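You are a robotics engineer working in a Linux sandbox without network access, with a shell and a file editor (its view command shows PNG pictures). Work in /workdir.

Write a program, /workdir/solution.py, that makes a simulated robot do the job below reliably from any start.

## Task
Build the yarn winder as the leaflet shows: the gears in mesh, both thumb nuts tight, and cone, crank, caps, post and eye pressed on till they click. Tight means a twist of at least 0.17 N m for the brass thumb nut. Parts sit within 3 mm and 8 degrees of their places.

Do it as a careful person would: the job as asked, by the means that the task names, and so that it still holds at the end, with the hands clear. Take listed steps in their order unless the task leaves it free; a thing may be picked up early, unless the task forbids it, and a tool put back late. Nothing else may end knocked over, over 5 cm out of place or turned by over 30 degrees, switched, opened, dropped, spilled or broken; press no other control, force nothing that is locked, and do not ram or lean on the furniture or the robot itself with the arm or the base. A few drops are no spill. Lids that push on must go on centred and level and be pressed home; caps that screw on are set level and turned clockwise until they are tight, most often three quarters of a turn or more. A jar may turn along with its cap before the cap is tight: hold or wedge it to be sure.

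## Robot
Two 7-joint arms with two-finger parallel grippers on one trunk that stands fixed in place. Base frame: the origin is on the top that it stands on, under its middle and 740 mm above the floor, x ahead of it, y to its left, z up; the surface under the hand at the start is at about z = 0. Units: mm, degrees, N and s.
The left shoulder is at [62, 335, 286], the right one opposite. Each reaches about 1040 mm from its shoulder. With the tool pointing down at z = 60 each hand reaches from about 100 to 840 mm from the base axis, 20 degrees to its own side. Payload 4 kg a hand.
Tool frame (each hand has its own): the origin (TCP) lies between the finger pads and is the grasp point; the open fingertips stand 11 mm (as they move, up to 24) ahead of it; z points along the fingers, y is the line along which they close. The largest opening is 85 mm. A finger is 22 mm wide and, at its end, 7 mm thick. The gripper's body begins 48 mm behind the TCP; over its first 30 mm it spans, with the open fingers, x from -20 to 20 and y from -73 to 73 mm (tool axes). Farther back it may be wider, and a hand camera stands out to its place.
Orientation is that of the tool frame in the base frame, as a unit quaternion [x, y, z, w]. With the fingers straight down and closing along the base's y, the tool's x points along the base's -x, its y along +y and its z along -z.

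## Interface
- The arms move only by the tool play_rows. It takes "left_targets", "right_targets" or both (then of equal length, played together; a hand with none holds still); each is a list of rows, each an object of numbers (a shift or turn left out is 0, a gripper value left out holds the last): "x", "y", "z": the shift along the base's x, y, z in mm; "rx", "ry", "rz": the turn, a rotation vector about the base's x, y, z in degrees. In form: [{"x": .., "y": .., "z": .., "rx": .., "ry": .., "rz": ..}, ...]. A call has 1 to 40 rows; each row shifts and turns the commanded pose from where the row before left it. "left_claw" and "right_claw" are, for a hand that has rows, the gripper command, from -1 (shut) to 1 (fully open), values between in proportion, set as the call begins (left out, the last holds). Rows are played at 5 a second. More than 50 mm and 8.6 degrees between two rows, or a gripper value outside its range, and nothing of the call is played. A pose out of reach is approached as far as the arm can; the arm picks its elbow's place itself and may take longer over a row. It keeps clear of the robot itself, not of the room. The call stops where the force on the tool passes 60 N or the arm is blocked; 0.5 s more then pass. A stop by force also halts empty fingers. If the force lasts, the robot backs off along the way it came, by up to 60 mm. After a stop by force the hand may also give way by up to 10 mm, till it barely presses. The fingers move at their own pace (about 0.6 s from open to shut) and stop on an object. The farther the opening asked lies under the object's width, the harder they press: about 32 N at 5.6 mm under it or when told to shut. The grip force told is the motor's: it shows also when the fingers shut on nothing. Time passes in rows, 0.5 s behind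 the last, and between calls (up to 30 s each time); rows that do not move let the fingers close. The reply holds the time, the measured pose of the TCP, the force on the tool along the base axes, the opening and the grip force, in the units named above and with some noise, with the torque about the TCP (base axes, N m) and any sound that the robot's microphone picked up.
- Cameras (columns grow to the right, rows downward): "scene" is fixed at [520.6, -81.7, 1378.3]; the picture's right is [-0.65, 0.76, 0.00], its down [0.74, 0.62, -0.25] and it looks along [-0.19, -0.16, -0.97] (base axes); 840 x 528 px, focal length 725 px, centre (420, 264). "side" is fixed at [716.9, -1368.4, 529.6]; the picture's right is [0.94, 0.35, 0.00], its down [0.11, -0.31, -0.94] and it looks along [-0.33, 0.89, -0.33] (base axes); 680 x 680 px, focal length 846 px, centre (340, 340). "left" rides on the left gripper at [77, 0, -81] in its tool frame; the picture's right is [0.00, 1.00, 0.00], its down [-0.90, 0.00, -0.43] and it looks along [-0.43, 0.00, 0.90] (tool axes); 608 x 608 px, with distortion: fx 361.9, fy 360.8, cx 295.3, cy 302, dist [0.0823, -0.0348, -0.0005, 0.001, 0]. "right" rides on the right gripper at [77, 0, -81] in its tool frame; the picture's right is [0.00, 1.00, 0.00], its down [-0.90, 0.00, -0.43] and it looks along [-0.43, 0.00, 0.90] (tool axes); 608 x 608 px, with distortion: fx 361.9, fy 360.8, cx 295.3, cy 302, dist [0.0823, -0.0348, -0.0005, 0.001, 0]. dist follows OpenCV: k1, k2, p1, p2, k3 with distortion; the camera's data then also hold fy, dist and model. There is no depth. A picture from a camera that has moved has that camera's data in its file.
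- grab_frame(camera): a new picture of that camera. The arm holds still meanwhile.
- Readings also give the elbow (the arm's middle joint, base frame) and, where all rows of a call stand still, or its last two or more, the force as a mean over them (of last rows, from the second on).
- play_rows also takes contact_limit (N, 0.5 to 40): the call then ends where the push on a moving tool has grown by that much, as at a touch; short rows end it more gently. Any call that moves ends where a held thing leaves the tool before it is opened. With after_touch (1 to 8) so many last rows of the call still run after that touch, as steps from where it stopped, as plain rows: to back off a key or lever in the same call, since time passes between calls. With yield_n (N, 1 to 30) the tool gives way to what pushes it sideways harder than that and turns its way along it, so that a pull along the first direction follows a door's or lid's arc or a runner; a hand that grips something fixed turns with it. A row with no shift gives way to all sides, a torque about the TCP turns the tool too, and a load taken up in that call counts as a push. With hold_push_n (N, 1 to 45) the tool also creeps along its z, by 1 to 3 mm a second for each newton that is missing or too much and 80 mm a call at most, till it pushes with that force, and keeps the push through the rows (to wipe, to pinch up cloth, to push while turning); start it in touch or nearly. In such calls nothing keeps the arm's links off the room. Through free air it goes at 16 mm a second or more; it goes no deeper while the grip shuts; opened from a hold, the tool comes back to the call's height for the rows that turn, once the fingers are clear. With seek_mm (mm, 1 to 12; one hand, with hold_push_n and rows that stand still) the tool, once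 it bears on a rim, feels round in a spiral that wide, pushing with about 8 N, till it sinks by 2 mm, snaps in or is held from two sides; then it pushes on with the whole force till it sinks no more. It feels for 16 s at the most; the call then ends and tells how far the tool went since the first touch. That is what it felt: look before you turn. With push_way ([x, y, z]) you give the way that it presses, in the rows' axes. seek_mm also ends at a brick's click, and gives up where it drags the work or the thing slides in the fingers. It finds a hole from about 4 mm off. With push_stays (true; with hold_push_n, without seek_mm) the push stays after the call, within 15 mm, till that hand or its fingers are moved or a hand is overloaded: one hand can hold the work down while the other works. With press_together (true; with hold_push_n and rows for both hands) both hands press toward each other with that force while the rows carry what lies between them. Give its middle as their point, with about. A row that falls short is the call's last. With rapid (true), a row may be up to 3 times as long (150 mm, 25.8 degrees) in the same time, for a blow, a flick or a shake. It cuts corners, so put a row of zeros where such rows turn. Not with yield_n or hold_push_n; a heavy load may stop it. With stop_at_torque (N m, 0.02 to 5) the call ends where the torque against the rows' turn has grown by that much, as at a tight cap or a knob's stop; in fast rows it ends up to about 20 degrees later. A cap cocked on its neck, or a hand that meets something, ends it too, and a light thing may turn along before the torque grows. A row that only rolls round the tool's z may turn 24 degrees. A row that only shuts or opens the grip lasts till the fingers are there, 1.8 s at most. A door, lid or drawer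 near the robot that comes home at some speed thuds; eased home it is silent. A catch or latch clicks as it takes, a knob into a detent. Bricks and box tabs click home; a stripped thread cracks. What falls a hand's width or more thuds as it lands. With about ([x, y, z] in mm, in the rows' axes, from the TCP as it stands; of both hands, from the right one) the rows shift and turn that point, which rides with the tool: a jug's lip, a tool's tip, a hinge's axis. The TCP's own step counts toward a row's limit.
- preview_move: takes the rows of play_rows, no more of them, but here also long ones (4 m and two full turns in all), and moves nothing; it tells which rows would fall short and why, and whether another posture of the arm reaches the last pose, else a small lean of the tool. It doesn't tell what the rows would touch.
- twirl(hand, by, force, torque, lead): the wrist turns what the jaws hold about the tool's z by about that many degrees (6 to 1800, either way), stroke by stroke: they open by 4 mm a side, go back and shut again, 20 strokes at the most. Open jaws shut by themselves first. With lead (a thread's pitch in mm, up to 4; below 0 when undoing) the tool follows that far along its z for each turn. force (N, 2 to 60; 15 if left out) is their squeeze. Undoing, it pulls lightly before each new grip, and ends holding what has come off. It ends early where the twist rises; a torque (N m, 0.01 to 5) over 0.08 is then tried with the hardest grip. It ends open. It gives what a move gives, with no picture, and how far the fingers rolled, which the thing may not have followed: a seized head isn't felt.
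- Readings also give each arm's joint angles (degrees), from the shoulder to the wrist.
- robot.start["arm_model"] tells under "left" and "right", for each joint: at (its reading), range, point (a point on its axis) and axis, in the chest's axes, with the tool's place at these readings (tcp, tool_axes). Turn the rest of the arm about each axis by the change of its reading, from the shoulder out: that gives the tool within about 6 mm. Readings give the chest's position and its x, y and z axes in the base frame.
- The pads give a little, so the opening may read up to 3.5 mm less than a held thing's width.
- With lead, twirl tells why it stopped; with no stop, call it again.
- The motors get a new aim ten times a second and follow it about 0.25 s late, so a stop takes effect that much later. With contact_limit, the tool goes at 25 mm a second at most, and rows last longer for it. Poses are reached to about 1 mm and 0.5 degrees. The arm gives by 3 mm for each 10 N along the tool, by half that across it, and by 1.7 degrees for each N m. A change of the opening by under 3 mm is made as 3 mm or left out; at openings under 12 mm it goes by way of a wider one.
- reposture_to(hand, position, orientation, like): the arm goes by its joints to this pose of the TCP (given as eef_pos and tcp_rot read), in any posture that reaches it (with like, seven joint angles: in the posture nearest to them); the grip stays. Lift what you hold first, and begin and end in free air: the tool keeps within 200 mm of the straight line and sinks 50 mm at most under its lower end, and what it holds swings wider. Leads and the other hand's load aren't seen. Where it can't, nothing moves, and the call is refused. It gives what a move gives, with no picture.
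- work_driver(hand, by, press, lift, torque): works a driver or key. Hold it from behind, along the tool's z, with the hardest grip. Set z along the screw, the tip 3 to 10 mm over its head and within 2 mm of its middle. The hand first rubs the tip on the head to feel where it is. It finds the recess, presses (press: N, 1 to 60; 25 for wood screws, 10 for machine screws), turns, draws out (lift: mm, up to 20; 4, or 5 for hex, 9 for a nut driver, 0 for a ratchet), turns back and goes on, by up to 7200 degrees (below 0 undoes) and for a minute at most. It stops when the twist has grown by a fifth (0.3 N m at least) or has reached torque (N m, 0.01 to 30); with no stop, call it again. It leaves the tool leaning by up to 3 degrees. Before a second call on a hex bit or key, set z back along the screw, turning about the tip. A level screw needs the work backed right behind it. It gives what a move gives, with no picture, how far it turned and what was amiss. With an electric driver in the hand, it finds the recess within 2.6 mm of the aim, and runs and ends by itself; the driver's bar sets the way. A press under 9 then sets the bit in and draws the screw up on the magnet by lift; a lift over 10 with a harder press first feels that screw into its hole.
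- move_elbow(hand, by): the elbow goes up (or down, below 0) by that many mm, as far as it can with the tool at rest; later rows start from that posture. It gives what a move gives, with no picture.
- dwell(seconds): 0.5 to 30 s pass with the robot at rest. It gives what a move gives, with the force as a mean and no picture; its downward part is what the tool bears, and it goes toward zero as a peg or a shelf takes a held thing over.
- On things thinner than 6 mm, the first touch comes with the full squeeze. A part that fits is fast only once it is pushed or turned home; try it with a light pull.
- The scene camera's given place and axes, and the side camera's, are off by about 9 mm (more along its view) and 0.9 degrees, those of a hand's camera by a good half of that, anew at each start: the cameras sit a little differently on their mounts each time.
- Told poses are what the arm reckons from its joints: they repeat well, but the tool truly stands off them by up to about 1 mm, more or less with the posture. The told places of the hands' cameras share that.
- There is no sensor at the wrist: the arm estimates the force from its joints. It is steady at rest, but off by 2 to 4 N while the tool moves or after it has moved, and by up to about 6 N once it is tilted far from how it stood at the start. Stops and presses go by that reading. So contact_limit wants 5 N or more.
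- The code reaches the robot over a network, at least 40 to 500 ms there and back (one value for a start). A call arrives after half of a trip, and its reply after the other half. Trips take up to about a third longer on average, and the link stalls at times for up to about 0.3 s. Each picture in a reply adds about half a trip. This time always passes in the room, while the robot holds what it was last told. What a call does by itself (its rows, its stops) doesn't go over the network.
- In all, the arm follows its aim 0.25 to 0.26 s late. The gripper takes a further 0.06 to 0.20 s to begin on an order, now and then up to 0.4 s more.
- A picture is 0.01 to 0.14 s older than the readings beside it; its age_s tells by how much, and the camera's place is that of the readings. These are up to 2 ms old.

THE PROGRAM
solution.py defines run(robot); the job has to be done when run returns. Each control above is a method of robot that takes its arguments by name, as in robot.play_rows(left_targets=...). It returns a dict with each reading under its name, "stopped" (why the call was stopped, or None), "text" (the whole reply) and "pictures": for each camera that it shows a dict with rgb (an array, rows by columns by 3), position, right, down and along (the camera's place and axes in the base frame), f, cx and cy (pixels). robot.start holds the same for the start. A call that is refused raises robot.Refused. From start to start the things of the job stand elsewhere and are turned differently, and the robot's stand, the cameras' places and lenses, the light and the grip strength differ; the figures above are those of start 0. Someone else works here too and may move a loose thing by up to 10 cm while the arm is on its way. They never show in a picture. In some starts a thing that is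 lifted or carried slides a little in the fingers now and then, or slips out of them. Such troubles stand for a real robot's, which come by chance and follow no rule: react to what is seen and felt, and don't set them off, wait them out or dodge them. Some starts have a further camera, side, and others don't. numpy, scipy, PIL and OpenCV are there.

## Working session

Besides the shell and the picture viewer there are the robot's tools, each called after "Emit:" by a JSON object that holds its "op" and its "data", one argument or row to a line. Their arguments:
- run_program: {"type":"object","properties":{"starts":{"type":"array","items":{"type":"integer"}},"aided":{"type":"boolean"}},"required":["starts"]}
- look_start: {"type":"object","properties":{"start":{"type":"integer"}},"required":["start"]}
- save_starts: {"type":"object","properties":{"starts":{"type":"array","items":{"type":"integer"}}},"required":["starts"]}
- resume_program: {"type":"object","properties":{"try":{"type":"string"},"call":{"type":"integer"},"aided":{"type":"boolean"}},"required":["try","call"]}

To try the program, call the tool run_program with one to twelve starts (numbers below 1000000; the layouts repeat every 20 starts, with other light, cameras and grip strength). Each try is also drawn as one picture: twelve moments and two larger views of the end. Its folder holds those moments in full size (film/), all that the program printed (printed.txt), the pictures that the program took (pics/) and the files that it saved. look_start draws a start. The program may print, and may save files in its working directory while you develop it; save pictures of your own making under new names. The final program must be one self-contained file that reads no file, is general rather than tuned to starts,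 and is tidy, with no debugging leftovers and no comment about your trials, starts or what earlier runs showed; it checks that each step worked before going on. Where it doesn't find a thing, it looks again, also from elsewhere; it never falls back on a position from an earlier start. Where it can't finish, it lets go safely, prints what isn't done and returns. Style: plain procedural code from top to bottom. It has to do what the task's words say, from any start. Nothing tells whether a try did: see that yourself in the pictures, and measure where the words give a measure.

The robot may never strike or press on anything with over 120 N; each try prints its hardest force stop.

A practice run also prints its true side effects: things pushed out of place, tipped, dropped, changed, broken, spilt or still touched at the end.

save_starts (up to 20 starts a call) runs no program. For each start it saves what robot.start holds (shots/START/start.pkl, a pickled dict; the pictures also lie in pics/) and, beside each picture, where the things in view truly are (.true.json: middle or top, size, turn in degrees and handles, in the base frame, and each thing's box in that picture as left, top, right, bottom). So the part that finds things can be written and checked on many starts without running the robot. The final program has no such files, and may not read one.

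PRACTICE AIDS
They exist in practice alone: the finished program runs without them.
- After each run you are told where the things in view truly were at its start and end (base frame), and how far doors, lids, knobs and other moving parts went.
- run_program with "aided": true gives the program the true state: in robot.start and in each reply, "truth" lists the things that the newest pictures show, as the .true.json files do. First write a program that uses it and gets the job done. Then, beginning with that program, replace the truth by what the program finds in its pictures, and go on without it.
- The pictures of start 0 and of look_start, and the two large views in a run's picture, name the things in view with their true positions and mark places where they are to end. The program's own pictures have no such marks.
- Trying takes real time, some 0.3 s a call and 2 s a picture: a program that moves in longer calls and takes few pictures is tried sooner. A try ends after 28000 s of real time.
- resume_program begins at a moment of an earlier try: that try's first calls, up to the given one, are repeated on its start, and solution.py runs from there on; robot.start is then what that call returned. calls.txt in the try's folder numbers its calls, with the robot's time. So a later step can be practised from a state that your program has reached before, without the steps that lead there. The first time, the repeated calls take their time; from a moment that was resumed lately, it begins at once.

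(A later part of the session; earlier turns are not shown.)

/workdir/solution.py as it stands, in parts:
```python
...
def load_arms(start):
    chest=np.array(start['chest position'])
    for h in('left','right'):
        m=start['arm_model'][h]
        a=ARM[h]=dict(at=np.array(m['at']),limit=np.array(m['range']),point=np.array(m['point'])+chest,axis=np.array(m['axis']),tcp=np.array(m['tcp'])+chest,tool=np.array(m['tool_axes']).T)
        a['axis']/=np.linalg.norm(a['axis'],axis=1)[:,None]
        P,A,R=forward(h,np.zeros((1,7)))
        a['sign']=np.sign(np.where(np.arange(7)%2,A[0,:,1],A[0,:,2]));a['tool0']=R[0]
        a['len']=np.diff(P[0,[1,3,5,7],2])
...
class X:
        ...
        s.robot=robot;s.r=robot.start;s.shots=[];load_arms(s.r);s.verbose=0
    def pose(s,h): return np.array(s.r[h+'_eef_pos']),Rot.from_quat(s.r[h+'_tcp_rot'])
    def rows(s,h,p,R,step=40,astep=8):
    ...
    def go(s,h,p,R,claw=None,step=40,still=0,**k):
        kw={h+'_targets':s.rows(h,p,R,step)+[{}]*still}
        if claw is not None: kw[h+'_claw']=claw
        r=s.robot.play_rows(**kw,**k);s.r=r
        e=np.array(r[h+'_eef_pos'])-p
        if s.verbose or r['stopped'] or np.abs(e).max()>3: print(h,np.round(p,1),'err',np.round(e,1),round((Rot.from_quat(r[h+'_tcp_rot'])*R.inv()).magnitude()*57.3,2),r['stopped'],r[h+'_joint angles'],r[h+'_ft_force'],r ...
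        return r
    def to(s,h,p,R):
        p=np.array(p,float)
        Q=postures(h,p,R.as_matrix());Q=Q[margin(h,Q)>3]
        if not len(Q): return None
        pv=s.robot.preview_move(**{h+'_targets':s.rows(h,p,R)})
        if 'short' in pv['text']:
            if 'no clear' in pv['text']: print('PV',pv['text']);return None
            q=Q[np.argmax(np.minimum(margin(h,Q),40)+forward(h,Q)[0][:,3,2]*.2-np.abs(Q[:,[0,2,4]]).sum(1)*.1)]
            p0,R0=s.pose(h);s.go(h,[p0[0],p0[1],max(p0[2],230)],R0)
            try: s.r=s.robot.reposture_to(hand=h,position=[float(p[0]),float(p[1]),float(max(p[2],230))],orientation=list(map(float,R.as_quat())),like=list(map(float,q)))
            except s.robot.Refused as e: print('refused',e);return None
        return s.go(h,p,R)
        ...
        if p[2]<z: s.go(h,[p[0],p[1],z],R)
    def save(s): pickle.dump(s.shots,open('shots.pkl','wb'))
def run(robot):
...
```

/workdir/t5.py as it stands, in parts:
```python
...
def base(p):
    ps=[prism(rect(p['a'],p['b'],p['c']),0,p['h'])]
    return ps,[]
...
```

View /workdir/v/a.png

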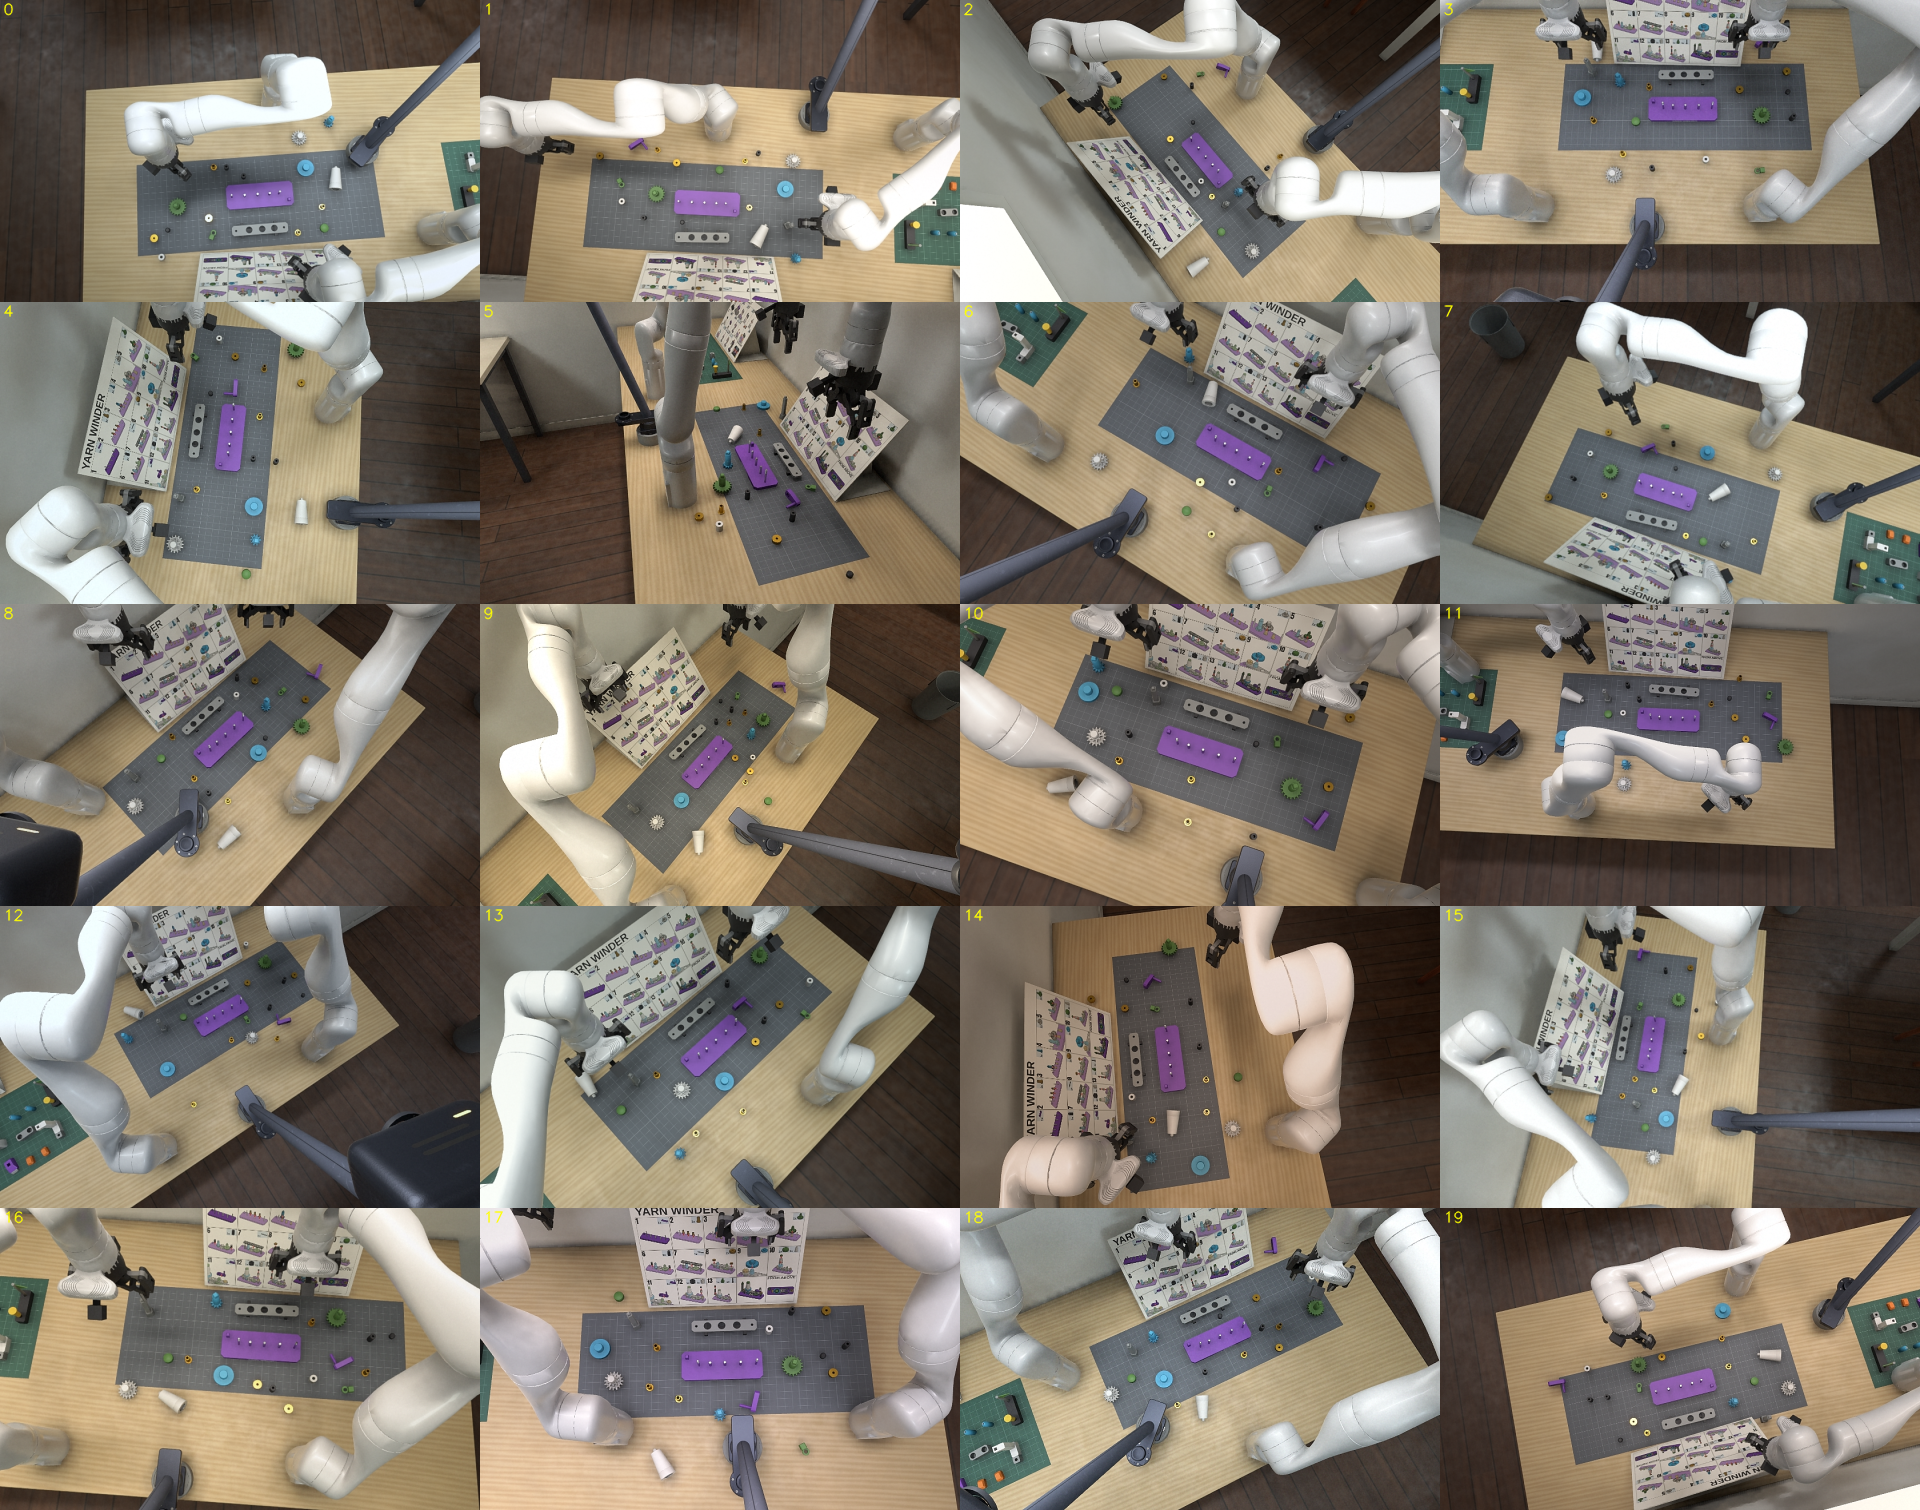

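```bash
mkdir -p /workdir/src; cd /workdir; cat > src/a_head.py <<'EOF'
"""Builds the yarn winder of the leaflet with two arms and their hand cameras.

Lengths are in mm and angles in degrees. A pose is a 4 x 4 matrix in the robot's frame.
The frame of a part has its origin in the middle of its underside and z up, as it is built in.
The frame of the winder's base has x from the post to the crank and y toward the leaflet.
"""
import itertools
from types import SimpleNamespace as Record

import cv2
import numpy as np
from numpy.linalg import inv, norm
from scipy.spatial.transform import Rotation

HANDS = ("left", "right")
world = Record()


# ---------------------------------------------------------------- geometry

def pose(shift=(0, 0, 0), turn=(0, 0, 0)):
    T = np.eye(4)
    T[:3, :3] = cv2.Rodrigues(np.radians(np.array(turn, float)))[0]
    T[:3, 3] = shift
    return T


def spin(angle):
    return pose(turn=(0, 0, angle))


def raised(T, height):
    return pose((0, 0, height)) @ T


def backed(T, distance):
    return T @ pose((0, 0, -distance))


def apply(T, points):
    return np.asarray(points, float) @ T[:3, :3].T + T[:3, 3]


def unit(v):
    return v / np.maximum(norm(v, axis=-1, keepdims=True), 1e-9)


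def wrap(angle, period=360):
    return (angle + period / 2) % period - period / 2


def heading(v):
    return np.degrees(np.arctan2(v[1], v[0]))


def lean(T):
    return np.degrees(np.arccos(np.clip(T[2, 2], -1, 1)))


def step_between(A, B):
    """The shift and the turn from pose A to pose B, along the robot's axes."""
    turn = Rotation.from_matrix(B[:3, :3] @ A[:3, :3].T).as_rotvec(degrees=True)
    return np.r_[B[:3, 3] - A[:3, 3], turn]


def stepped(T, step):
    return pose(T[:3, 3] + step[:3], step[3:]) @ pose(-T[:3, 3]) @ T


def line(A, B, shift=20.0, turn=6.0):
    """Evenly spaced poses after A, up to B."""
    step = step_between(A, B)
    count = int(max(norm(step[:3]) / shift, norm(step[3:]) / turn)) + 1
    return [stepped(A, step * (i + 1) / count) for i in range(count)]


def pointing(point, yaw, tilt=0):
    """A tool pose with the fingers down. At a tilt below zero the camera is on the upper side."""
    return pose(point) @ spin(yaw) @ pose(turn=(0, 180 - tilt, 0))
EOF
cat > src/b_shapes.py <<'EOF'
# ---------------------------------------------------------------- shapes of the parts

def rectangle(a, b, corner=0.0):
    if not corner:
        return np.array([[a, -b], [a, b], [-a, b], [-a, -b]], float)
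    half = np.array([[a, corner - b], [a, b - corner], [a - corner, b], [corner - a, b]], float)
    return np.vstack([half, -half])


def loft(*levels, x=0.0, y=0.0):
    """A convex solid from (outline, height) levels; a single level is a mark on a face."""
    return np.array([np.c_[outline, np.full(len(outline), z)] for outline, z in levels]) + (x, y, 0)


def lathe(*levels, x=0.0, sides=24):
    angle = np.arange(sides) * 2 * np.pi / sides
    circle = np.c_[np.cos(angle), np.sin(angle)] * (1 + 2.5 / sides ** 2)
    return loft(*[(circle * radius, z) for radius, z in levels], x=x)


def rod(radius, low, high, chamfer=0.0, x=0.0):
    if not chamfer:
        return lathe((radius, low), (radius, high), x=x, sides=32)
    return lathe((radius, low), (radius, high - 1.5 * chamfer), (radius - chamfer, high), x=x)


def prism(outline, low, high):
    return loft((outline, low), (outline, high))


def peg(half, low, high, chamfer, x=0.0, y=0.0):
    side, top = rectangle(half, half), rectangle(half - chamfer, half - chamfer)
    return loft((side, low), (side, high - 2 * chamfer), (top, high), x=x, y=y)


def toothed(count, root, tip, low, high, phase=0):
    middle = root + 0.55 * (tip - root)
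    tooth = np.array([[root - 1, -1.6], [middle, -1.4], [tip, -0.6], [tip, 0.6], [middle, 1.4], [root - 1, 1.6]])
    teeth = [apply(spin(phase + 360 * i / count), prism(tooth, low, high)) for i in range(count)]
    return [rod(root, low, high)] + teeth


def hole(radius, z, x=0.0):
    return lathe((radius, z), x=x)


def underside(mark):
    return mark[:, ::-1]


def make_shape(solids, marks=()):
    """Points along all edges with the faces beside them, and the planes that bound each solid."""
    edges, planes = [], []
    for index, piece in enumerate([*solids, *marks]):
        after = np.roll(piece, -1, axis=1)
        centre = piece[-1].mean(axis=0)
        top = np.broadcast_to(unit(np.cross(piece[-1] - centre, after[-1] - centre).sum(axis=0)), piece[:1].shape)
        if len(piece) == 1:
            edges += [(a, b, top[0, 0], top[0, 0], True, -1) for a, b in zip(piece[0], after[0])]
            continue
        side = unit(np.cross(after[:-1] - piece[:-1], piece[1:] - piece[:-1]))
        faces = np.concatenate([-top, side, top])
        for group in ((piece, after, faces[:-1], faces[1:]), (piece[:-1], piece[1:], np.roll(side, 1, axis=1), side)):
            edges += [(a, b, m, n, m @ n < 0.82, index) for a, b, m, n in zip(*[g.reshape(-1, 3) for g in group])]
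        normals = np.vstack([side.reshape(-1, 3), -top[0, 0], top[0, 0]])
        anchors = np.vstack([piece[:-1].reshape(-1, 3), piece[0, 0], piece[-1, 0]])
        planes.append(np.c_[normals, -np.sum(normals * anchors, axis=1)])
    a, b, face1, face2, sharp, owner = map(np.array, zip(*edges))
    counts = np.maximum(np.round(norm(b - a, axis=1) / 1.5), 1).astype(int)
    edge = np.repeat(np.arange(len(a)), counts)
    points = a[edge] + (b - a)[edge] * np.concatenate([(np.arange(n) + 0.5) / n for n in counts])[:, None]
    corners = np.vstack([solid.reshape(-1, 3) for solid in solids])
    cloud = np.vstack([corners, points])
    cloud = cloud[np.unique(np.round(cloud / 4), axis=0, return_index=True)[1]]
    middle = (corners.min(axis=0) + corners.max(axis=0)) / 2
    return Record(solids=solids, corners=corners, points=points, along=unit(b - a)[edge], face1=face1[edge],
                  face2=face2[edge], sharp=sharp[edge], owner=owner[edge], planes=np.vstack(planes),
                  first_plane=np.cumsum([0] + [len(p) for p in planes[:-1]]), cloud=cloud, middle=middle,
                  radius=norm(corners - middle, axis=1).max(), height=corners[:, 2].max())


AXLES = (-31, 8, 50)
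STUDS = (-62, 92)
POST_PEG = (-94, 22)
CRANK_PIN = 34
CRANK_OUTLINE = np.array([[42.9, -3.8], [42.9, 3.8], [39, 8.2], [-5.4, 14], [-12.9, 8.1], [-12.9, -8.1],
                          [-5.4, -14], [39, -8.2]])
EYE_RING = pose((0, 0, 22.8), (0, 90, 0))
SHAPES = {
    "base": make_shape([prism(rectangle(110, 40, 9), 2.4, 14), peg(4.9, 14, 28.5, 0.7, *POST_PEG)]
                       + [rod(3.9, 14, 44, 0.7, x) for x in AXLES] + [rod(2.85, 14, 66, 0.5, x) for x in STUDS]),
    "bush": make_shape([rod(9.8, 0, 2.4), rod(6.3, 2.4, 26.8)], [hole(4.1, 26.8), underside(hole(4.3, 0))]),
    "pinion": make_shape(toothed(10, 11.8, 17.4, 0, 9.7, 18) + [rod(10, 9.7, 54.2), peg(5.85, 54.2, 65, 1.25)],
                         [underside(hole(6.8, 0))]),
    "double gear": make_shape(toothed(16, 20.75, 26.35, 0, 9.8) + toothed(10, 11.7, 17.4, 9.8, 20.9, 18)
                              + [rod(9.9, 20.9, 37, 1.3)], [underside(hole(6.8, 0))]),
    "drive gear": make_shape(toothed(18, 23.8, 29.3, 11.4, 21) + [rod(10, 0, 54.2), peg(5.85, 54.2, 65, 1.25)],
                             [underside(hole(6.8, 0))]),
    "spacer": make_shape([rod(7.9, 0, 32)], [hole(3.3, 32), underside(hole(3.3, 0))]),
    "bridge": make_shape([prism(rectangle(90, 16, 6), 0, 8)],
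                         [hole(3.65, 8, x - 15) for x in STUDS] + [hole(10.6, 8, x - 15) for x in AXLES]),
    "nut": make_shape([rod(7, 0, 4), rod(12.5, 4, 14)], [hole(2.95, 14), underside(hole(2.95, 0))]),
    "platter": make_shape([rod(27.9, 0, 10.6), rod(11.9, 10.6, 26.8, 1.35)]),
    "cone": make_shape([lathe((21, 0), (14, 69.7), sides=32), rod(4.9, 69.7, 77.7, 1)], [underside(hole(12.2, 0))]),
    "green cap": make_shape([lathe((13.4, 0), (13.4, 12.1), (7, 14), sides=32)], [underside(hole(5.2, 0))]),
    "crank": make_shape([prism(CRANK_OUTLINE, 0, 13), rod(3.86, 13, 44.9, 1, CRANK_PIN)],
                        [loft((rectangle(6.35, 6.35), 13)), underside(loft((rectangle(6.35, 6.35), 0)))]),
    "grip": make_shape([rod(9.9, 0, 24)], [hole(4.25, 24), underside(hole(4.25, 0))]),
    "end cap": make_shape([lathe((8, 0), (8, 9.6), (5, 12.7))], [underside(hole(4.1, 0))]),
    "post": make_shape([prism(rectangle(10, 10, 2.6), 0, 19.6), prism(rectangle(6.9, 6.9, 2.1), 19.6, 91.7),
                        peg(3.7, 91.7, 101, 0.8)], [underside(loft((rectangle(5.2, 5.2), 0)))]),
    "eye": make_shape([prism(rectangle(7, 7), 0, 14.6), apply(EYE_RING, lathe((8.5, -2.3), (8.5, 2.3)))],
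                      [apply(EYE_RING, hole(4, 2.3)), apply(EYE_RING, underside(hole(4, -2.3))),
                       underside(loft((rectangle(4, 4), 0)))]),
}
EOF
cat > src/c_vision.py <<'EOF'
# ---------------------------------------------------------------- measuring in pictures

def make_view(name, picture):
    axes = np.stack([picture["right"], picture["down"], picture["along"]], axis=1)
    told = pose(picture["position"], Rotation.from_matrix(axes).as_rotvec(degrees=True))
    smooth = cv2.GaussianBlur(picture["rgb"].astype(np.float32) / 255, (0, 0), 0.6)
    lens = np.array([[picture["f"], 0, picture["cx"]], [0, picture.get("fy", picture["f"]), picture["cy"]], [0, 0, 1]])
    view = Record(name=name, told=told, lens=lens, dist=np.array(picture.get("dist", np.zeros(5)), float),
                  rgb=picture["rgb"], lab=cv2.cvtColor(smooth, cv2.COLOR_RGB2Lab), size=np.array(smooth.shape[1::-1]),
                  clear=np.ones(smooth.shape[:2], np.uint8))
    if name in HANDS:
        view.tool, view.opening = tool(name), opening(name)
        mask_fingers(view)
    return view


def photograph(name):
    view = make_view(name, world.robot.grab_frame(camera=name)["pictures"][name])
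    world.shots.append(view)  #D
    return view


def camera(view, mount=None):
    """The camera's pose, corrected for the way it sits on its mount."""
    mount = world.mounts.get(view.name, np.zeros(6)) if mount is None else mount
    return view.told @ pose(mount[:3], mount[3:])


def project(view, points, mount=None):
    local = apply(inv(camera(view, mount)), points)
    x, y = np.moveaxis(np.clip(local[..., :2] / np.maximum(local[..., 2:], 1), -1.3, 1.3), -1, 0)
    k1, k2, p1, p2, k3 = view.dist
    r = x * x + y * y
    gain = 1 + r * (k1 + r * (k2 + r * k3))
    bent = np.stack([x * gain + 2 * p1 * x * y + p2 * (r + 2 * x * x),
                     y * gain + 2 * p2 * x * y + p1 * (r + 2 * y * y)], axis=-1)
    return bent * np.diag(view.lens)[:2] + view.lens[:2, 2]


def on_level(view, pixels, height):
    """Where the rays through these pixels meet a level plane."""
    C = camera(view)
    flat = cv2.undistortPoints(np.array(pixels, float).reshape(-1, 1, 2), view.lens, view.dist)[:, 0]
    rays = np.c_[flat, np.ones(len(flat))] @ C[:3, :3].T
    return C[:3, 3] + rays * (height - C[2, 3]) / np.minimum(rays[:, 2:], -0.02)


def paint(view, image, solids, value):
    for solid in solids:
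        hull = cv2.convexHull(np.round(project(view, solid.reshape(-1, 3)) * 8).astype(np.int32))
        cv2.fillConvexPoly(image, hull, value, shift=3)
    return image


def mask_fingers(view):
    signs = np.array(list(itertools.product((-1, 1), repeat=3)))
    solids = [apply(view.tool, box[:3] + signs * box[3:6]) for box in finger_boxes(view.opening)]
    view.clear = cv2.erode(paint(view, np.ones_like(view.clear), solids, 0), np.ones((5, 5)))


def sample(image, pixels):
    pixels = np.float32(pixels)
    values = cv2.remap(image, pixels.reshape(len(pixels), -1, 2), None, cv2.INTER_LINEAR, borderMode=cv2.BORDER_REPLICATE)
    return values.reshape(pixels.shape[:-1] + image.shape[2:])


def in_sight(view, pixels, border=6):
    inside = np.all((pixels > border) & (pixels < view.size - border), axis=-1)
    index = np.clip(np.round(pixels).astype(int), 0, view.size - 1)
    return inside & (view.clear[index[..., 1], index[..., 0]] > 0)


def hidden(shape, eye, points, owner=None):
    """Which points lie behind a solid of the shape, seen from the eye (all in the shape's frame)."""
    rays = unit(points - eye)
    offset = shape.middle - eye
    near = np.flatnonzero(norm(np.cross(rays, offset), axis=1) < shape.radius)
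    result = np.zeros(len(points), bool)
    if len(near):
        at_point = points[near] @ shape.planes[:, :3].T + shape.planes[:, 3] + 0.15
        change = shape.planes[:, :3] @ eye + shape.planes[:, 3] + 0.15 - at_point
        crossing = -at_point / np.where(np.abs(change) < 1e-9, 1e-9, change)
        enters = np.maximum.reduceat(np.where(change < 0, crossing, 0), shape.first_plane, axis=1)
        leaves = np.minimum.reduceat(np.where(change < 0, 1, crossing), shape.first_plane, axis=1)
        hit = np.maximum(enters, 0) < np.minimum(leaves, 1)
        if owner is not None:
            hit &= owner[near, None] != np.arange(hit.shape[1])
        result[near] = hit.any(axis=1)
    return result


def visible_edges(kind, T, view, others=()):
    """The edge points that the view should show: in the part's frame, as pixels, and their normals."""
    shape = SHAPES[kind]
    eye = camera(view)[:3, 3]
    sight = apply(inv(T), eye) - shape.points
    front1, front2 = np.sum(shape.face1 * sight, axis=1) > 0, np.sum(shape.face2 * sight, axis=1) > 0
    index = np.flatnonzero((front1 != front2) | (front1 & shape.sharp))
    index = index[in_sight(view, project(view, apply(T, shape.points[index])))]
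    index = index[~hidden(shape, apply(inv(T), eye), shape.points[index], shape.owner[index])]
    for other in others:
        back = inv(other.T)
        index = index[~hidden(SHAPES[other.kind], apply(back, eye), apply(back @ T, shape.points[index]))]
    points = shape.points[index]
    pixels = project(view, apply(T, points))
    tangent = unit(project(view, apply(T, points + 0.5 * shape.along[index])) - pixels)
    return points, pixels, tangent[:, ::-1] * (1, -1)


def nearest_edges(image, pixels, normals, reach):
    """For each pixel: how far along its normal an edge lies in the image, and how clear that edge is."""
    steps = np.arange(-reach - 1, reach + 1.1, 0.5)
    across = pixels[:, None] + steps[:, None] * normals[:, None]
    profile = sum(sample(image, across + k * normals[:, None, ::-1] * (1, -1)) for k in (-1, 0, 1)) / 3
    slope = norm(profile[:, 2:] - profile[:, :-2], axis=2)
    inner = slope[:, 1:-1]
    peak = (inner >= slope[:, 2:]) & (inner >= slope[:, :-2])
    best = np.argmax(peak * inner / (inner + 6) * np.exp(-(steps[2:-2] / reach) ** 2), axis=1)
    rows = np.arange(len(best))
    before, top, after = (slope[rows, best + i] for i in range(3))
    offset = steps[best + 2] + 0.25 * (before - after) / np.minimum(before - 2 * top + after, -1e-6)
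    return np.clip(offset, -reach - 1, reach + 1), peak[rows, best] * top ** 2 / (top ** 2 + 9)


def fit_pose(kind, T, views, spread, reaches=(5, 3, 2, 1.5), frame=None, others=(), calibrate=False, layer="lab"):
    """Moves a shape till its edges lie on those of the pictures.

    spread: how far it may be off, in shifts and turns along the axes of frame (level axes if left out).
    With calibrate, the mount of the views' camera is corrected as well.
    Returns the pose and a score from 0 to 1.
    """
    frame = pose(T[:3, 3]) if frame is None else frame
    name = views[0].name
    first_mount = world.mounts.get(name, np.zeros(6))
    spread = np.r_[spread, np.array([5, 5, 5, 0.6, 0.6, 0.6]) * calibrate]
    free = np.flatnonzero(spread)
    x = np.zeros(12)
    score = 0.0

    def moved(x):
        return frame @ pose(x[:3], x[3:6]) @ inv(frame) @ T

    def misses(x):
        mount = first_mount + x[6:] if calibrate else None
        return np.concatenate([np.sum((project(view, apply(moved(x), points), mount) - found) * normals, axis=1)
                               for view, points, found, normals, _ in seen])

    for reach in reaches:
        seen = []
        for view in views:
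            points, pixels, normals = visible_edges(kind, moved(x), view, others)
            if len(points) >= 8:
                offset, weight = nearest_edges(getattr(view, layer), pixels, normals, reach)
                seen.append((view, points, pixels + normals * offset[:, None], normals, weight))
        if not seen:
            return T, 0.0
        clarity = np.concatenate([entry[4] for entry in seen])
        miss = misses(x)
        slopes = np.stack([(misses(x + 0.01 * np.eye(12)[i]) - miss) / 0.01 for i in free], axis=1)
        prior = 1 / spread[free] ** 2
        change = np.zeros(len(free))
        for width in (1, 0.6, 0.4, 0.3):
            weight = clarity / (1 + ((miss + slopes @ change) / (width * reach)) ** 2) ** 2
            change = -np.linalg.solve(slopes.T @ (slopes * weight[:, None]) + np.diag(prior),
                                      slopes.T @ (weight * miss) + prior * x[free])
        x[free] += change
        score = np.mean(clarity * np.exp(-(miss + slopes @ change) ** 2))
        if calibrate:
            world.mounts[name] = first_mount + x[6:]
    return moved(x), score
EOF
cat > src/d_arms.py <<'EOF'
# ---------------------------------------------------------------- the arms and their room

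def tool(hand):
    turn = Rotation.from_quat(world.now[hand + "_tcp_rot"]).as_rotvec(degrees=True)
    return pose(world.now[hand + "_eef_pos"], turn)


def joints(hand):
    return np.array(world.now[hand + "_joint angles"], float)


def opening(hand):
    return world.now[hand + "_gripper_width"]


def other_hand(hand):
    return HANDS[1 - HANDS.index(hand)]


def read_arm(start, hand):
    model, chest = start["arm_model"][hand], np.array(start["chest position"])
    arm = Record(at=np.array(model["at"]), limits=np.array(model["range"]), points=np.array(model["point"]) + chest,
                 axes=unit(np.array(model["axis"])), tcp=np.array(model["tcp"]) + chest,
                 tool_axes=np.array(model["tool_axes"]).T)
    points, axes, tools = forward(arm, np.zeros((1, 7)))
    arm.signs = np.sign(np.where(np.arange(7) % 2, axes[0, :, 1], axes[0, :, 2]))
    arm.stretched = tools[0, :3, :3]
    arm.lengths = np.diff(points[0, [1, 3, 5, 7], 2])
    arm.shoulder = np.r_[points[0, 0, :2], points[0, 1, 2]]
    return arm


def forward(arm, Q):
    """For rows of joint angles: the joints' points and the TCP, the joints' axes, and the tool poses."""
    R, shift = np.tile(np.eye(3), (len(Q), 1, 1)), np.zeros((len(Q), 3))
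    angles = np.radians(Q - arm.at)[:, :, None, None]
    points, axes = [], []
    for i in range(7):
        points.append(R @ arm.points[i] + shift)
        axes.append(R @ arm.axes[i])
        K = np.cross(np.eye(3), arm.axes[i])
        R = R @ (np.eye(3) + np.sin(angles[:, i]) * K + (1 - np.cos(angles[:, i])) * (K @ K))
        shift = points[-1] - R @ arm.points[i]
    points.append(R @ arm.tcp + shift)
    tools = np.tile(np.eye(4), (len(Q), 1, 1))
    tools[:, :3, :3], tools[:, :3, 3] = R @ arm.tool_axes, points[-1]
    return np.stack(points, axis=1), np.stack(axes, axis=1), tools


def converge(arm, Q, T):
    """Corrects joint angles till they give pose T; also tells which of them do."""
    for _ in range(5):
        points, axes, tools = forward(arm, Q)
        turn = Rotation.from_matrix(T[:3, :3] @ tools[:, :3, :3].transpose(0, 2, 1)).as_rotvec()
        miss = np.c_[T[:3, 3] - points[:, 7], 300 * turn]
        J = np.concatenate([np.cross(axes, points[:, 7:] - points[:, :7]), 300 * axes], axis=2)
        Q = Q + np.degrees(J @ np.linalg.solve(J.transpose(0, 2, 1) @ J + 100 * np.eye(6), miss[..., None]))[..., 0]
    return wrap(Q), norm(miss, axis=1) < 2


def ball_joint(R, flipped):
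    angles = np.degrees(np.c_[np.arctan2(R[:, 1, 2], R[:, 0, 2]), np.arccos(np.clip(R[:, 2, 2], -1, 1)),
                              np.arctan2(R[:, 2, 1], -R[:, 2, 0])])
    return angles * (1, -1, 1) + (180, 0, 180) if flipped else angles


def joint_room(arm, Q):
    return np.minimum(Q - arm.limits[:, 0], arm.limits[:, 1] - Q)


def strain(arm, Q):
    """How awkward postures are: near a joint's limit, stretched out, or twisted."""
    room = joint_room(arm, Q)
    twists = np.maximum(40 - room[:, ::2], 0).sum(axis=1) + 0.15 * np.abs(Q[:, [2, 4]]).sum(axis=1)
    return twists + 2 * np.maximum(15 - room[:, 1::2], 0).sum(axis=1) + np.maximum(35 - Q[:, 3], 0)


def postures(hand, T):
    """The postures with the elbow up that give tool pose T, the easiest first."""
    arm = world.arms[hand]
    upper, lower, wrist = arm.lengths
    span = T[:3, 3] - T[:3, 2] * wrist - arm.shoulder
    length = norm(span)
    if not 230 < length < upper + lower - 8:
        return np.zeros((0, 7))
    ahead = span / length
    up = unit(np.array([0, 0, 1]) - ahead * ahead[2])
    along = (upper ** 2 - lower ** 2 + length ** 2) / (2 * length)
    swing = np.radians([1, -20, 20, -40, 40])[:, None]
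    elbow = along * ahead + np.sqrt(upper ** 2 - along ** 2) * (np.cos(swing) * up + np.sin(swing) * np.cross(ahead, up))
    hinge = unit(np.cross(elbow, span - elbow))
    first, second = (np.stack([np.cross(hinge, z), hinge, z], axis=2) for z in (unit(elbow), unit(span - elbow)))
    bend = np.degrees(np.arccos(np.sum(first[:, :, 2] * second[:, :, 2], axis=1)))
    last = second.transpose(0, 2, 1) @ T[:3, :3] @ arm.stretched.T
    Q = np.vstack([np.c_[ball_joint(first, i), bend, ball_joint(last, j)] for i in (0, 1) for j in (0, 1)])
    Q, exact = converge(arm, Q * arm.signs, T)
    Q = Q[exact & (joint_room(arm, Q).min(axis=1) > 3)]
    return Q[np.argsort(strain(arm, Q))]


def fingertip(width):
    """How far the fingertips stand ahead of the TCP at an opening."""
    return np.sqrt(57.5 ** 2 - (max(width, 11) / 2 - 5.5) ** 2) - 33


def box(x, y, z, rounding=0.0):
    """A box between bounds, with its edges along z rounded: middle, half sizes and rounding."""
    bounds = np.array([x, y, z], float)
    return np.r_[bounds.mean(axis=1), np.abs(bounds[:, 1] - bounds[:, 0]) / 2, rounding]


def finger_boxes(width):
    tip = fingertip(width)
    layers = ((11, 7.5, tip - 9, tip), (11, 13, tip - 38, tip - 7), (14, 22, tip - 38, tip - 23), (14, 33, -58, tip - 34))
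    return [box((-x, x), (side * width / 2, side * (width / 2 + thick)), (low, high))
            for side in (-1, 1) for x, thick, low, high in layers]


def hand_boxes(width):
    links = 62 + width * 11 / 85
    return np.array(finger_boxes(width) + [
        box((-20, 20), (-links, links), (-90, -48)), box((-38, 38), (-45, 45), (-100, -70), 36),
        box((-40, 40), (-40, 40), (-240, -95), 40), box((-52, 52), (-52, 52), (-360, -230), 52),
        box((-56, -30), (-19, 19), (-128, -79)), box((63, 100), (-19, 19), (-122, -78)),
        box((35, 70), (-10, 10), (-130, -100)), box((0, 82), (-46, 46), (-175, -128), 20)])


def part_boxes(kind):
    corners = SHAPES[kind].corners
    low, high = corners.min(axis=0), corners.max(axis=0)
    round_part = norm(corners[:, :2], axis=1).max() < 1.1 * high[0]
    return np.array([box(*zip(low, high), high[0] * round_part)])


def lowest(boxes, T, normal):
    """The least extent of boxes at pose T along a direction."""
    n = normal @ T[:3, :3]
    half = boxes[:, 3:6] - boxes[:, 6:] * (1, 1, 0)
    return np.min(boxes[:, :3] @ n - half @ np.abs(n) - boxes[:, 6] * norm(n[:2])) + normal @ T[:3, 3]


def clearance(boxes, T, cloud):
    """The distance, up to 30, from boxes at pose T to a cloud of points and to the wall."""
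    local = (cloud - T[:3, 3]) @ T[:3, :3]
    low, high = (boxes[:, :3] - boxes[:, 3:6]).min(axis=0), (boxes[:, :3] + boxes[:, 3:6]).max(axis=0)
    local = local[np.all((local > low - 30) & (local < high + 30), axis=1)]
    outside = np.maximum(np.abs(local[:, None] - boxes[:, :3]) - boxes[:, 3:6] + boxes[:, 6:] * (1, 1, 0), 0)
    distance = np.hypot(np.maximum(np.hypot(outside[..., 0], outside[..., 1]) - boxes[:, 6], 0), outside[..., 2])
    return min(distance.min(initial=30), lowest(boxes, T, world.wall[:3]) + world.wall[3])


def above_table(boxes, T):
    return lowest(boxes, T, np.array([0, 0, 1.0]))


def obstacles(*ignored):
    things = [thing for thing in world.things if not thing.hand and all(thing is not skip for skip in ignored)]
    return np.vstack([world.fixtures] + [apply(thing.T, SHAPES[thing.kind].cloud) for thing in things])


def links(hand, q):
    """Points along the arm from the shoulder to the fingers."""
    points = forward(world.arms[hand], q[None])[0][0, [1, 3, 5, 7]]
    return np.vstack([np.linspace(a, b, 6) for a, b in zip(points, points[1:])])


def links_are_free(hand, q):
    points = links(hand, q)[3:13]
    tall = world.fixtures[world.fixtures[:, 2] > 110]
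    return (np.min(points @ world.wall[:3]) + world.wall[3] > 55
            and norm(points[:, None] - tall, axis=2).min(initial=99) > 55)


def easiest_posture(hand, T):
    """The easiest posture for pose T that keeps the links off the room, or None."""
    return next((q for q in postures(hand, T)[:4] if links_are_free(hand, q)), None)
EOF
cat > src/e_motion.py <<'EOF'
# ---------------------------------------------------------------- moving

def command(control, **arguments):
    """Calls a control of the robot and keeps its readings. Returns why it stopped early, or None."""
    world.now = getattr(world.robot, control)(**arguments)
    world.calls += 1  #D
    for thing in world.things:
        if thing.hand:
            thing.T = tool(thing.hand) @ thing.in_hand
    if world.now["stopped"]: log("   stopped:", control, world.now["stopped"])  #D
    return world.now["stopped"]


def held_by(hand):
    return next((thing for thing in world.things if thing.hand == hand), None)


def as_rows(steps):
    return [dict(zip(("x", "y", "z", "rx", "ry", "rz"), map(float, step))) for step in steps]


def play(hand, steps, width=None, **options):
    """Plays steps of the tool, with the jaws told to go to a width. Returns why it stopped early, or None."""
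    if width is not None:
        options[hand + "_claw"] = float(np.clip(width / 42.5 - 1, -1, 1))
    for i in range(0, len(steps), 40):
        stopped = command("play_rows", **{hand + "_targets": as_rows(steps[i:i + 40])}, **options)
        if stopped:
            return stopped
    return None


def still(count):
    return [np.zeros(6)] * count


def steps_along(start, poses):
    """The fewest allowed steps through a dense list of poses."""
    steps, reached, previous = [], start, start
    for T in poses:
        step = step_between(reached, T)
        if norm(step[:3]) > 45 or norm(step[3:]) > 8.3:
            steps.append(step_between(reached, previous))
            reached = previous
        previous = T
    return steps + [step_between(reached, previous)]


def go_straight(hand, goal, width=None, pace=30, **options):
    start = tool(hand)
    poses = [start] + line(start, goal, pace, 8)
    return play(hand, [step_between(a, b) for a, b in zip(poses, poses[1:])], width, **options)


def set_jaws(hand, width):
    play(hand, still(1), width)


def room_at(hand, T, cloud, width):
    """How much room the hand and its load have at pose T."""
    boxes, load = hand_boxes(width), held_by(hand)
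    room = min(clearance(boxes, T, cloud), above_table(boxes, T) + 3)
    if load:
        boxes, at = part_boxes(load.kind), T @ load.in_hand
        room = min(room, clearance(boxes, at, cloud), above_table(boxes, at) + 3)
    return room


def joint_path(hand, q1, q2):
    count = int(np.abs(q2 - q1).sum() / 2) + 2
    Q = np.linspace(q1, q2, count)
    return Q, list(forward(world.arms[hand], Q)[2])


def routes(hand, goal):
    """Yields ways to the goal as lists of legs: up, across with the joints turning evenly, and down."""
    start, arm = tool(hand), world.arms[hand]
    step = step_between(start, goal)
    if norm(step[:3]) < 200 and norm(step[3:]) < 50:
        yield [line(start, goal, 10, 2)]
    heights = [max(start[2, 3], goal[2, 3])]
    heights += [z for z in (110, 150, 200, 250, 310, 380) if z > heights[0] + 15]
    for height, inward in [(z, 0) for z in heights] + [(z, 130) for z in heights]:
        over = [pose(inward * unit((arm.shoulder - T[:3, 3]) * (1, 1, 0)) * (norm(arm.shoulder - T[:3, 3]) > 560))
                @ raised(T, height - T[2, 3]) for T in (start, goal)]
        first, exact = converge(arm, joints(hand)[None], over[0])
        last = postures(hand, over[1])
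        if not exact[0] or not len(last):
            continue
        for q in last[np.argsort(strain(arm, last) + 0.3 * np.abs(last - first).sum(axis=1))][:2]:
            Q, across = joint_path(hand, first[0], q)
            if all(links_are_free(hand, between) for between in Q[::10]):
                across = [raised(T, max(height - T[2, 3], 0)) for T in across[1:-1]] + [over[1]]
                yield [line(start, over[0], 10, 2), across, line(over[1], goal, 10, 2)]


def is_free(hand, legs, cloud, width):
    poses = [T for leg in legs for T in leg]
    ends = [(T, room_at(hand, T, cloud, width)) for T in (tool(hand), poses[-1])]
    for T in poses[::2]:
        needed = min([18] + [room - 2 + 0.1 * norm(T[:2, 3] - end[:2, 3]) for end, room in ends])
        if room_at(hand, T, cloud, width) < needed:
            return False
    return True


def is_in_reach(hand, steps):
    """Asks the robot whether it can follow the steps."""
    poses = list(itertools.accumulate(steps, stepped, initial=tool(hand)))
    poses = [poses[i] for i in np.unique(np.linspace(0, len(steps), 41).round().astype(int))]
    rows = as_rows([step_between(a, b) for a, b in zip(poses, poses[1:])])
    text = world.robot.preview_move(**{hand + "_targets": rows})["text"]
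    world.calls += 1  #D
    if "short" in text: log("   preview:", text[:300])  #D
    return "short" not in text


def is_at(hand, goal):
    step = step_between(tool(hand), goal)
    return norm(step[:3]) < 5 and norm(step[3:]) < 3


def follow_route(hand, goal, width):
    cloud, tries = obstacles(), 0
    for legs in routes(hand, goal):
        if not is_free(hand, legs, cloud, max(opening(hand), width or 0)):
            continue
        steps, start = [], tool(hand)
        for leg in legs:
            if norm(step_between(start, leg[-1])) > 0.01 or len(leg) > 1:
                steps += steps_along(start, leg) + still(1)
            start = leg[-1]
        if not steps:
            return True
        if is_in_reach(hand, steps):
            play(hand, steps, width)
            return is_at(hand, goal)
        tries += 1
        if tries == 4:
            break
    return False


def change_posture(hand, goal):
    """Takes the arm, high up, into the easiest posture for a pose above the goal."""
    high = raised(goal, max(300 - goal[2, 3], 0))
    q = easiest_posture(hand, high)
    if q is None or not follow_route(hand, raised(tool(hand), max(300 - tool(hand)[2, 3], 0)), None):
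        return False
    log("   reposture", hand, q.round())  #D
    try:
        command("reposture_to", hand=hand, position=high[:3, 3].tolist(), like=q.tolist(),
                orientation=Rotation.from_matrix(high[:3, :3]).as_quat().tolist())
    except world.robot.Refused as e:
        log("   refused", e)  #D
        return False
    return True


def travel(hand, goal, width=None):
    """Takes the tool to a pose in free air. Tells whether it got there."""
    q = easiest_posture(hand, goal)
    if q is None:
        return False
    make_way(other_hand(hand), np.vstack([links(hand, between) for between in np.linspace(joints(hand), q, 5)]))
    return follow_route(hand, goal, width) or (change_posture(hand, goal) and follow_route(hand, goal, width))


def make_way(hand, points):
    """Parks an idle arm if it is near the points that the other arm is about to pass."""
    def distance(q):
        return norm(links(hand, q)[2:, None] - points, axis=2).min()

    if distance(joints(hand)) > 230:
        return
    shoulder, cloud, choices = world.arms[hand].shoulder, obstacles(), []
    for azimuth in range(-160, 161, 20):
        T = pose(shoulder * (1, 1, 0)) @ spin(azimuth) @ pointing((340, 0, 300), 180)
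        q = easiest_posture(hand, T)
        if q is not None and room_at(hand, T, cloud, 85) >= 30:
            choices.append((min(distance(q), 300) - 0.2 * np.abs(q - joints(hand)).max(), T))
    for _, T in sorted(choices, key=lambda choice: -choice[0])[:3]:
        if follow_route(hand, T, None):
            return
EOF
cat > dev/debug.py <<'EOF'
import time as _time, pickle as _pickle
np.set_printoptions(precision=2, suppress=True, linewidth=200)
def log(*a):
    print(f"[{world.now['time']:.0f}s c{world.calls} p{len(world.shots)}]", *a, flush=True)
def fmt(T):
    return f"({T[0,3]:.1f},{T[1,3]:.1f},{T[2,3]:.1f}) yaw {heading(T[:3,0]):.1f} lean {lean(T):.1f}"
def overlay(view, things, centre=None, half=100, zoom=3):
    c = np.array([304, 304]) if centre is None else np.round(project(view, np.array(centre, float))).astype(int)
    M = np.float32([[zoom, 0, (half - c[0]) * zoom], [0, zoom, (half - c[1]) * zoom]])
    im = cv2.warpAffine(view.rgb, M, (int(2 * half * zoom), int(2 * half * zoom)), flags=cv2.INTER_CUBIC)
    for t in things:
        for p in visible_edges(t.kind, t.T, view, [o for o in things if o is not t])[1]:
            cv2.circle(im, tuple(np.round(((p - c + half) * zoom) * 16).astype(int)), 12, (255, 0, 0), -1, cv2.LINE_AA, 4)
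    return im
def keep(name, view, centre=None, half=100, zoom=3):
    cv2.imwrite(f"o{len(world.shots):03d}_{name.replace(' ','_')}.jpg", overlay(view, world.things, centre, half, zoom)[..., ::-1], [1, 92])
def readings(hand):
    r = world.now
    return f"F {r.get(hand+'_mean force', r[hand+'_ft_force'])} M {r[hand+'_torque']} w {r[hand+'_gripper_width']} g {r[hand+'_grip_force']}"
def said():
    return ' | '.join(l for l in world.now['text'].split('\n') if not l.startswith(('left_', 'right_', 'chest', 'time')))
def dump_shots():
    _pickle.dump([{k: x for k, x in vars(v).items() if k in ('name','told','lens','dist','rgb','tool','opening','tag','truth')} for v in world.shots], open('shots.pkl', 'wb'))
EOF
cat > mk.py <<'EOF'
import sys,glob,re
# usage: mk.py [final] [extra files...]
final='final' in sys.argv
extra=[a for a in sys.argv[1:] if a.endswith('.py')]
out=sys.argv[sys.argv.index('-o')+1] if '-o' in sys.argv else 'solution.py'
extra=[e for e in extra if e!=out]
parts=[open(f).read().strip('\n') for f in sorted(glob.glob('src/*.py'))]
s='\n\n\n'.join(parts)+'\n'
if final:
    s=''.join(l for l in s.splitlines(True) if not l.rstrip().endswith('#D')).replace('Refused as e:','Refused:')
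else:
    s+='\n\n'+open('dev/debug.py').read()+''.join('\n\n'+open(e).read() for e in extra)
compile(s,out,'exec');open(out,'w').write(s);print(out,len(s.splitlines()),'lines')
EOF
cat > dev/exp1.py <<'EOF'
def thing(kind, T): 
    t = Record(kind=kind, T=T, hand=None, in_hand=None, built=False); world.things.append(t); return t
def setup3(robot):
    world.robot = robot; world.now = robot.start; world.calls = 0; world.shots = []; world.things = []
    world.arms = {h: read_arm(robot.start, h) for h in HANDS}
    world.mounts = {'left': np.array([1.09,.78,5.14,.01,.24,-.31]), 'right': np.array([4.53,.04,9.65,.37,-.08,.58])}
    world.base = thing('base', pose((370.6,-103.5,0))@spin(-90))
    room = world.base.T
    world.wall = np.r_[-room[:3,1], room[:3,1]@room[:3,3]+350]
    leaf = np.array([[x, 158+s*135, s*265] for x in np.arange(-230,231,15) for s in np.linspace(0,1,22)])
    world.fixtures = apply(room, leaf)
    P = {}
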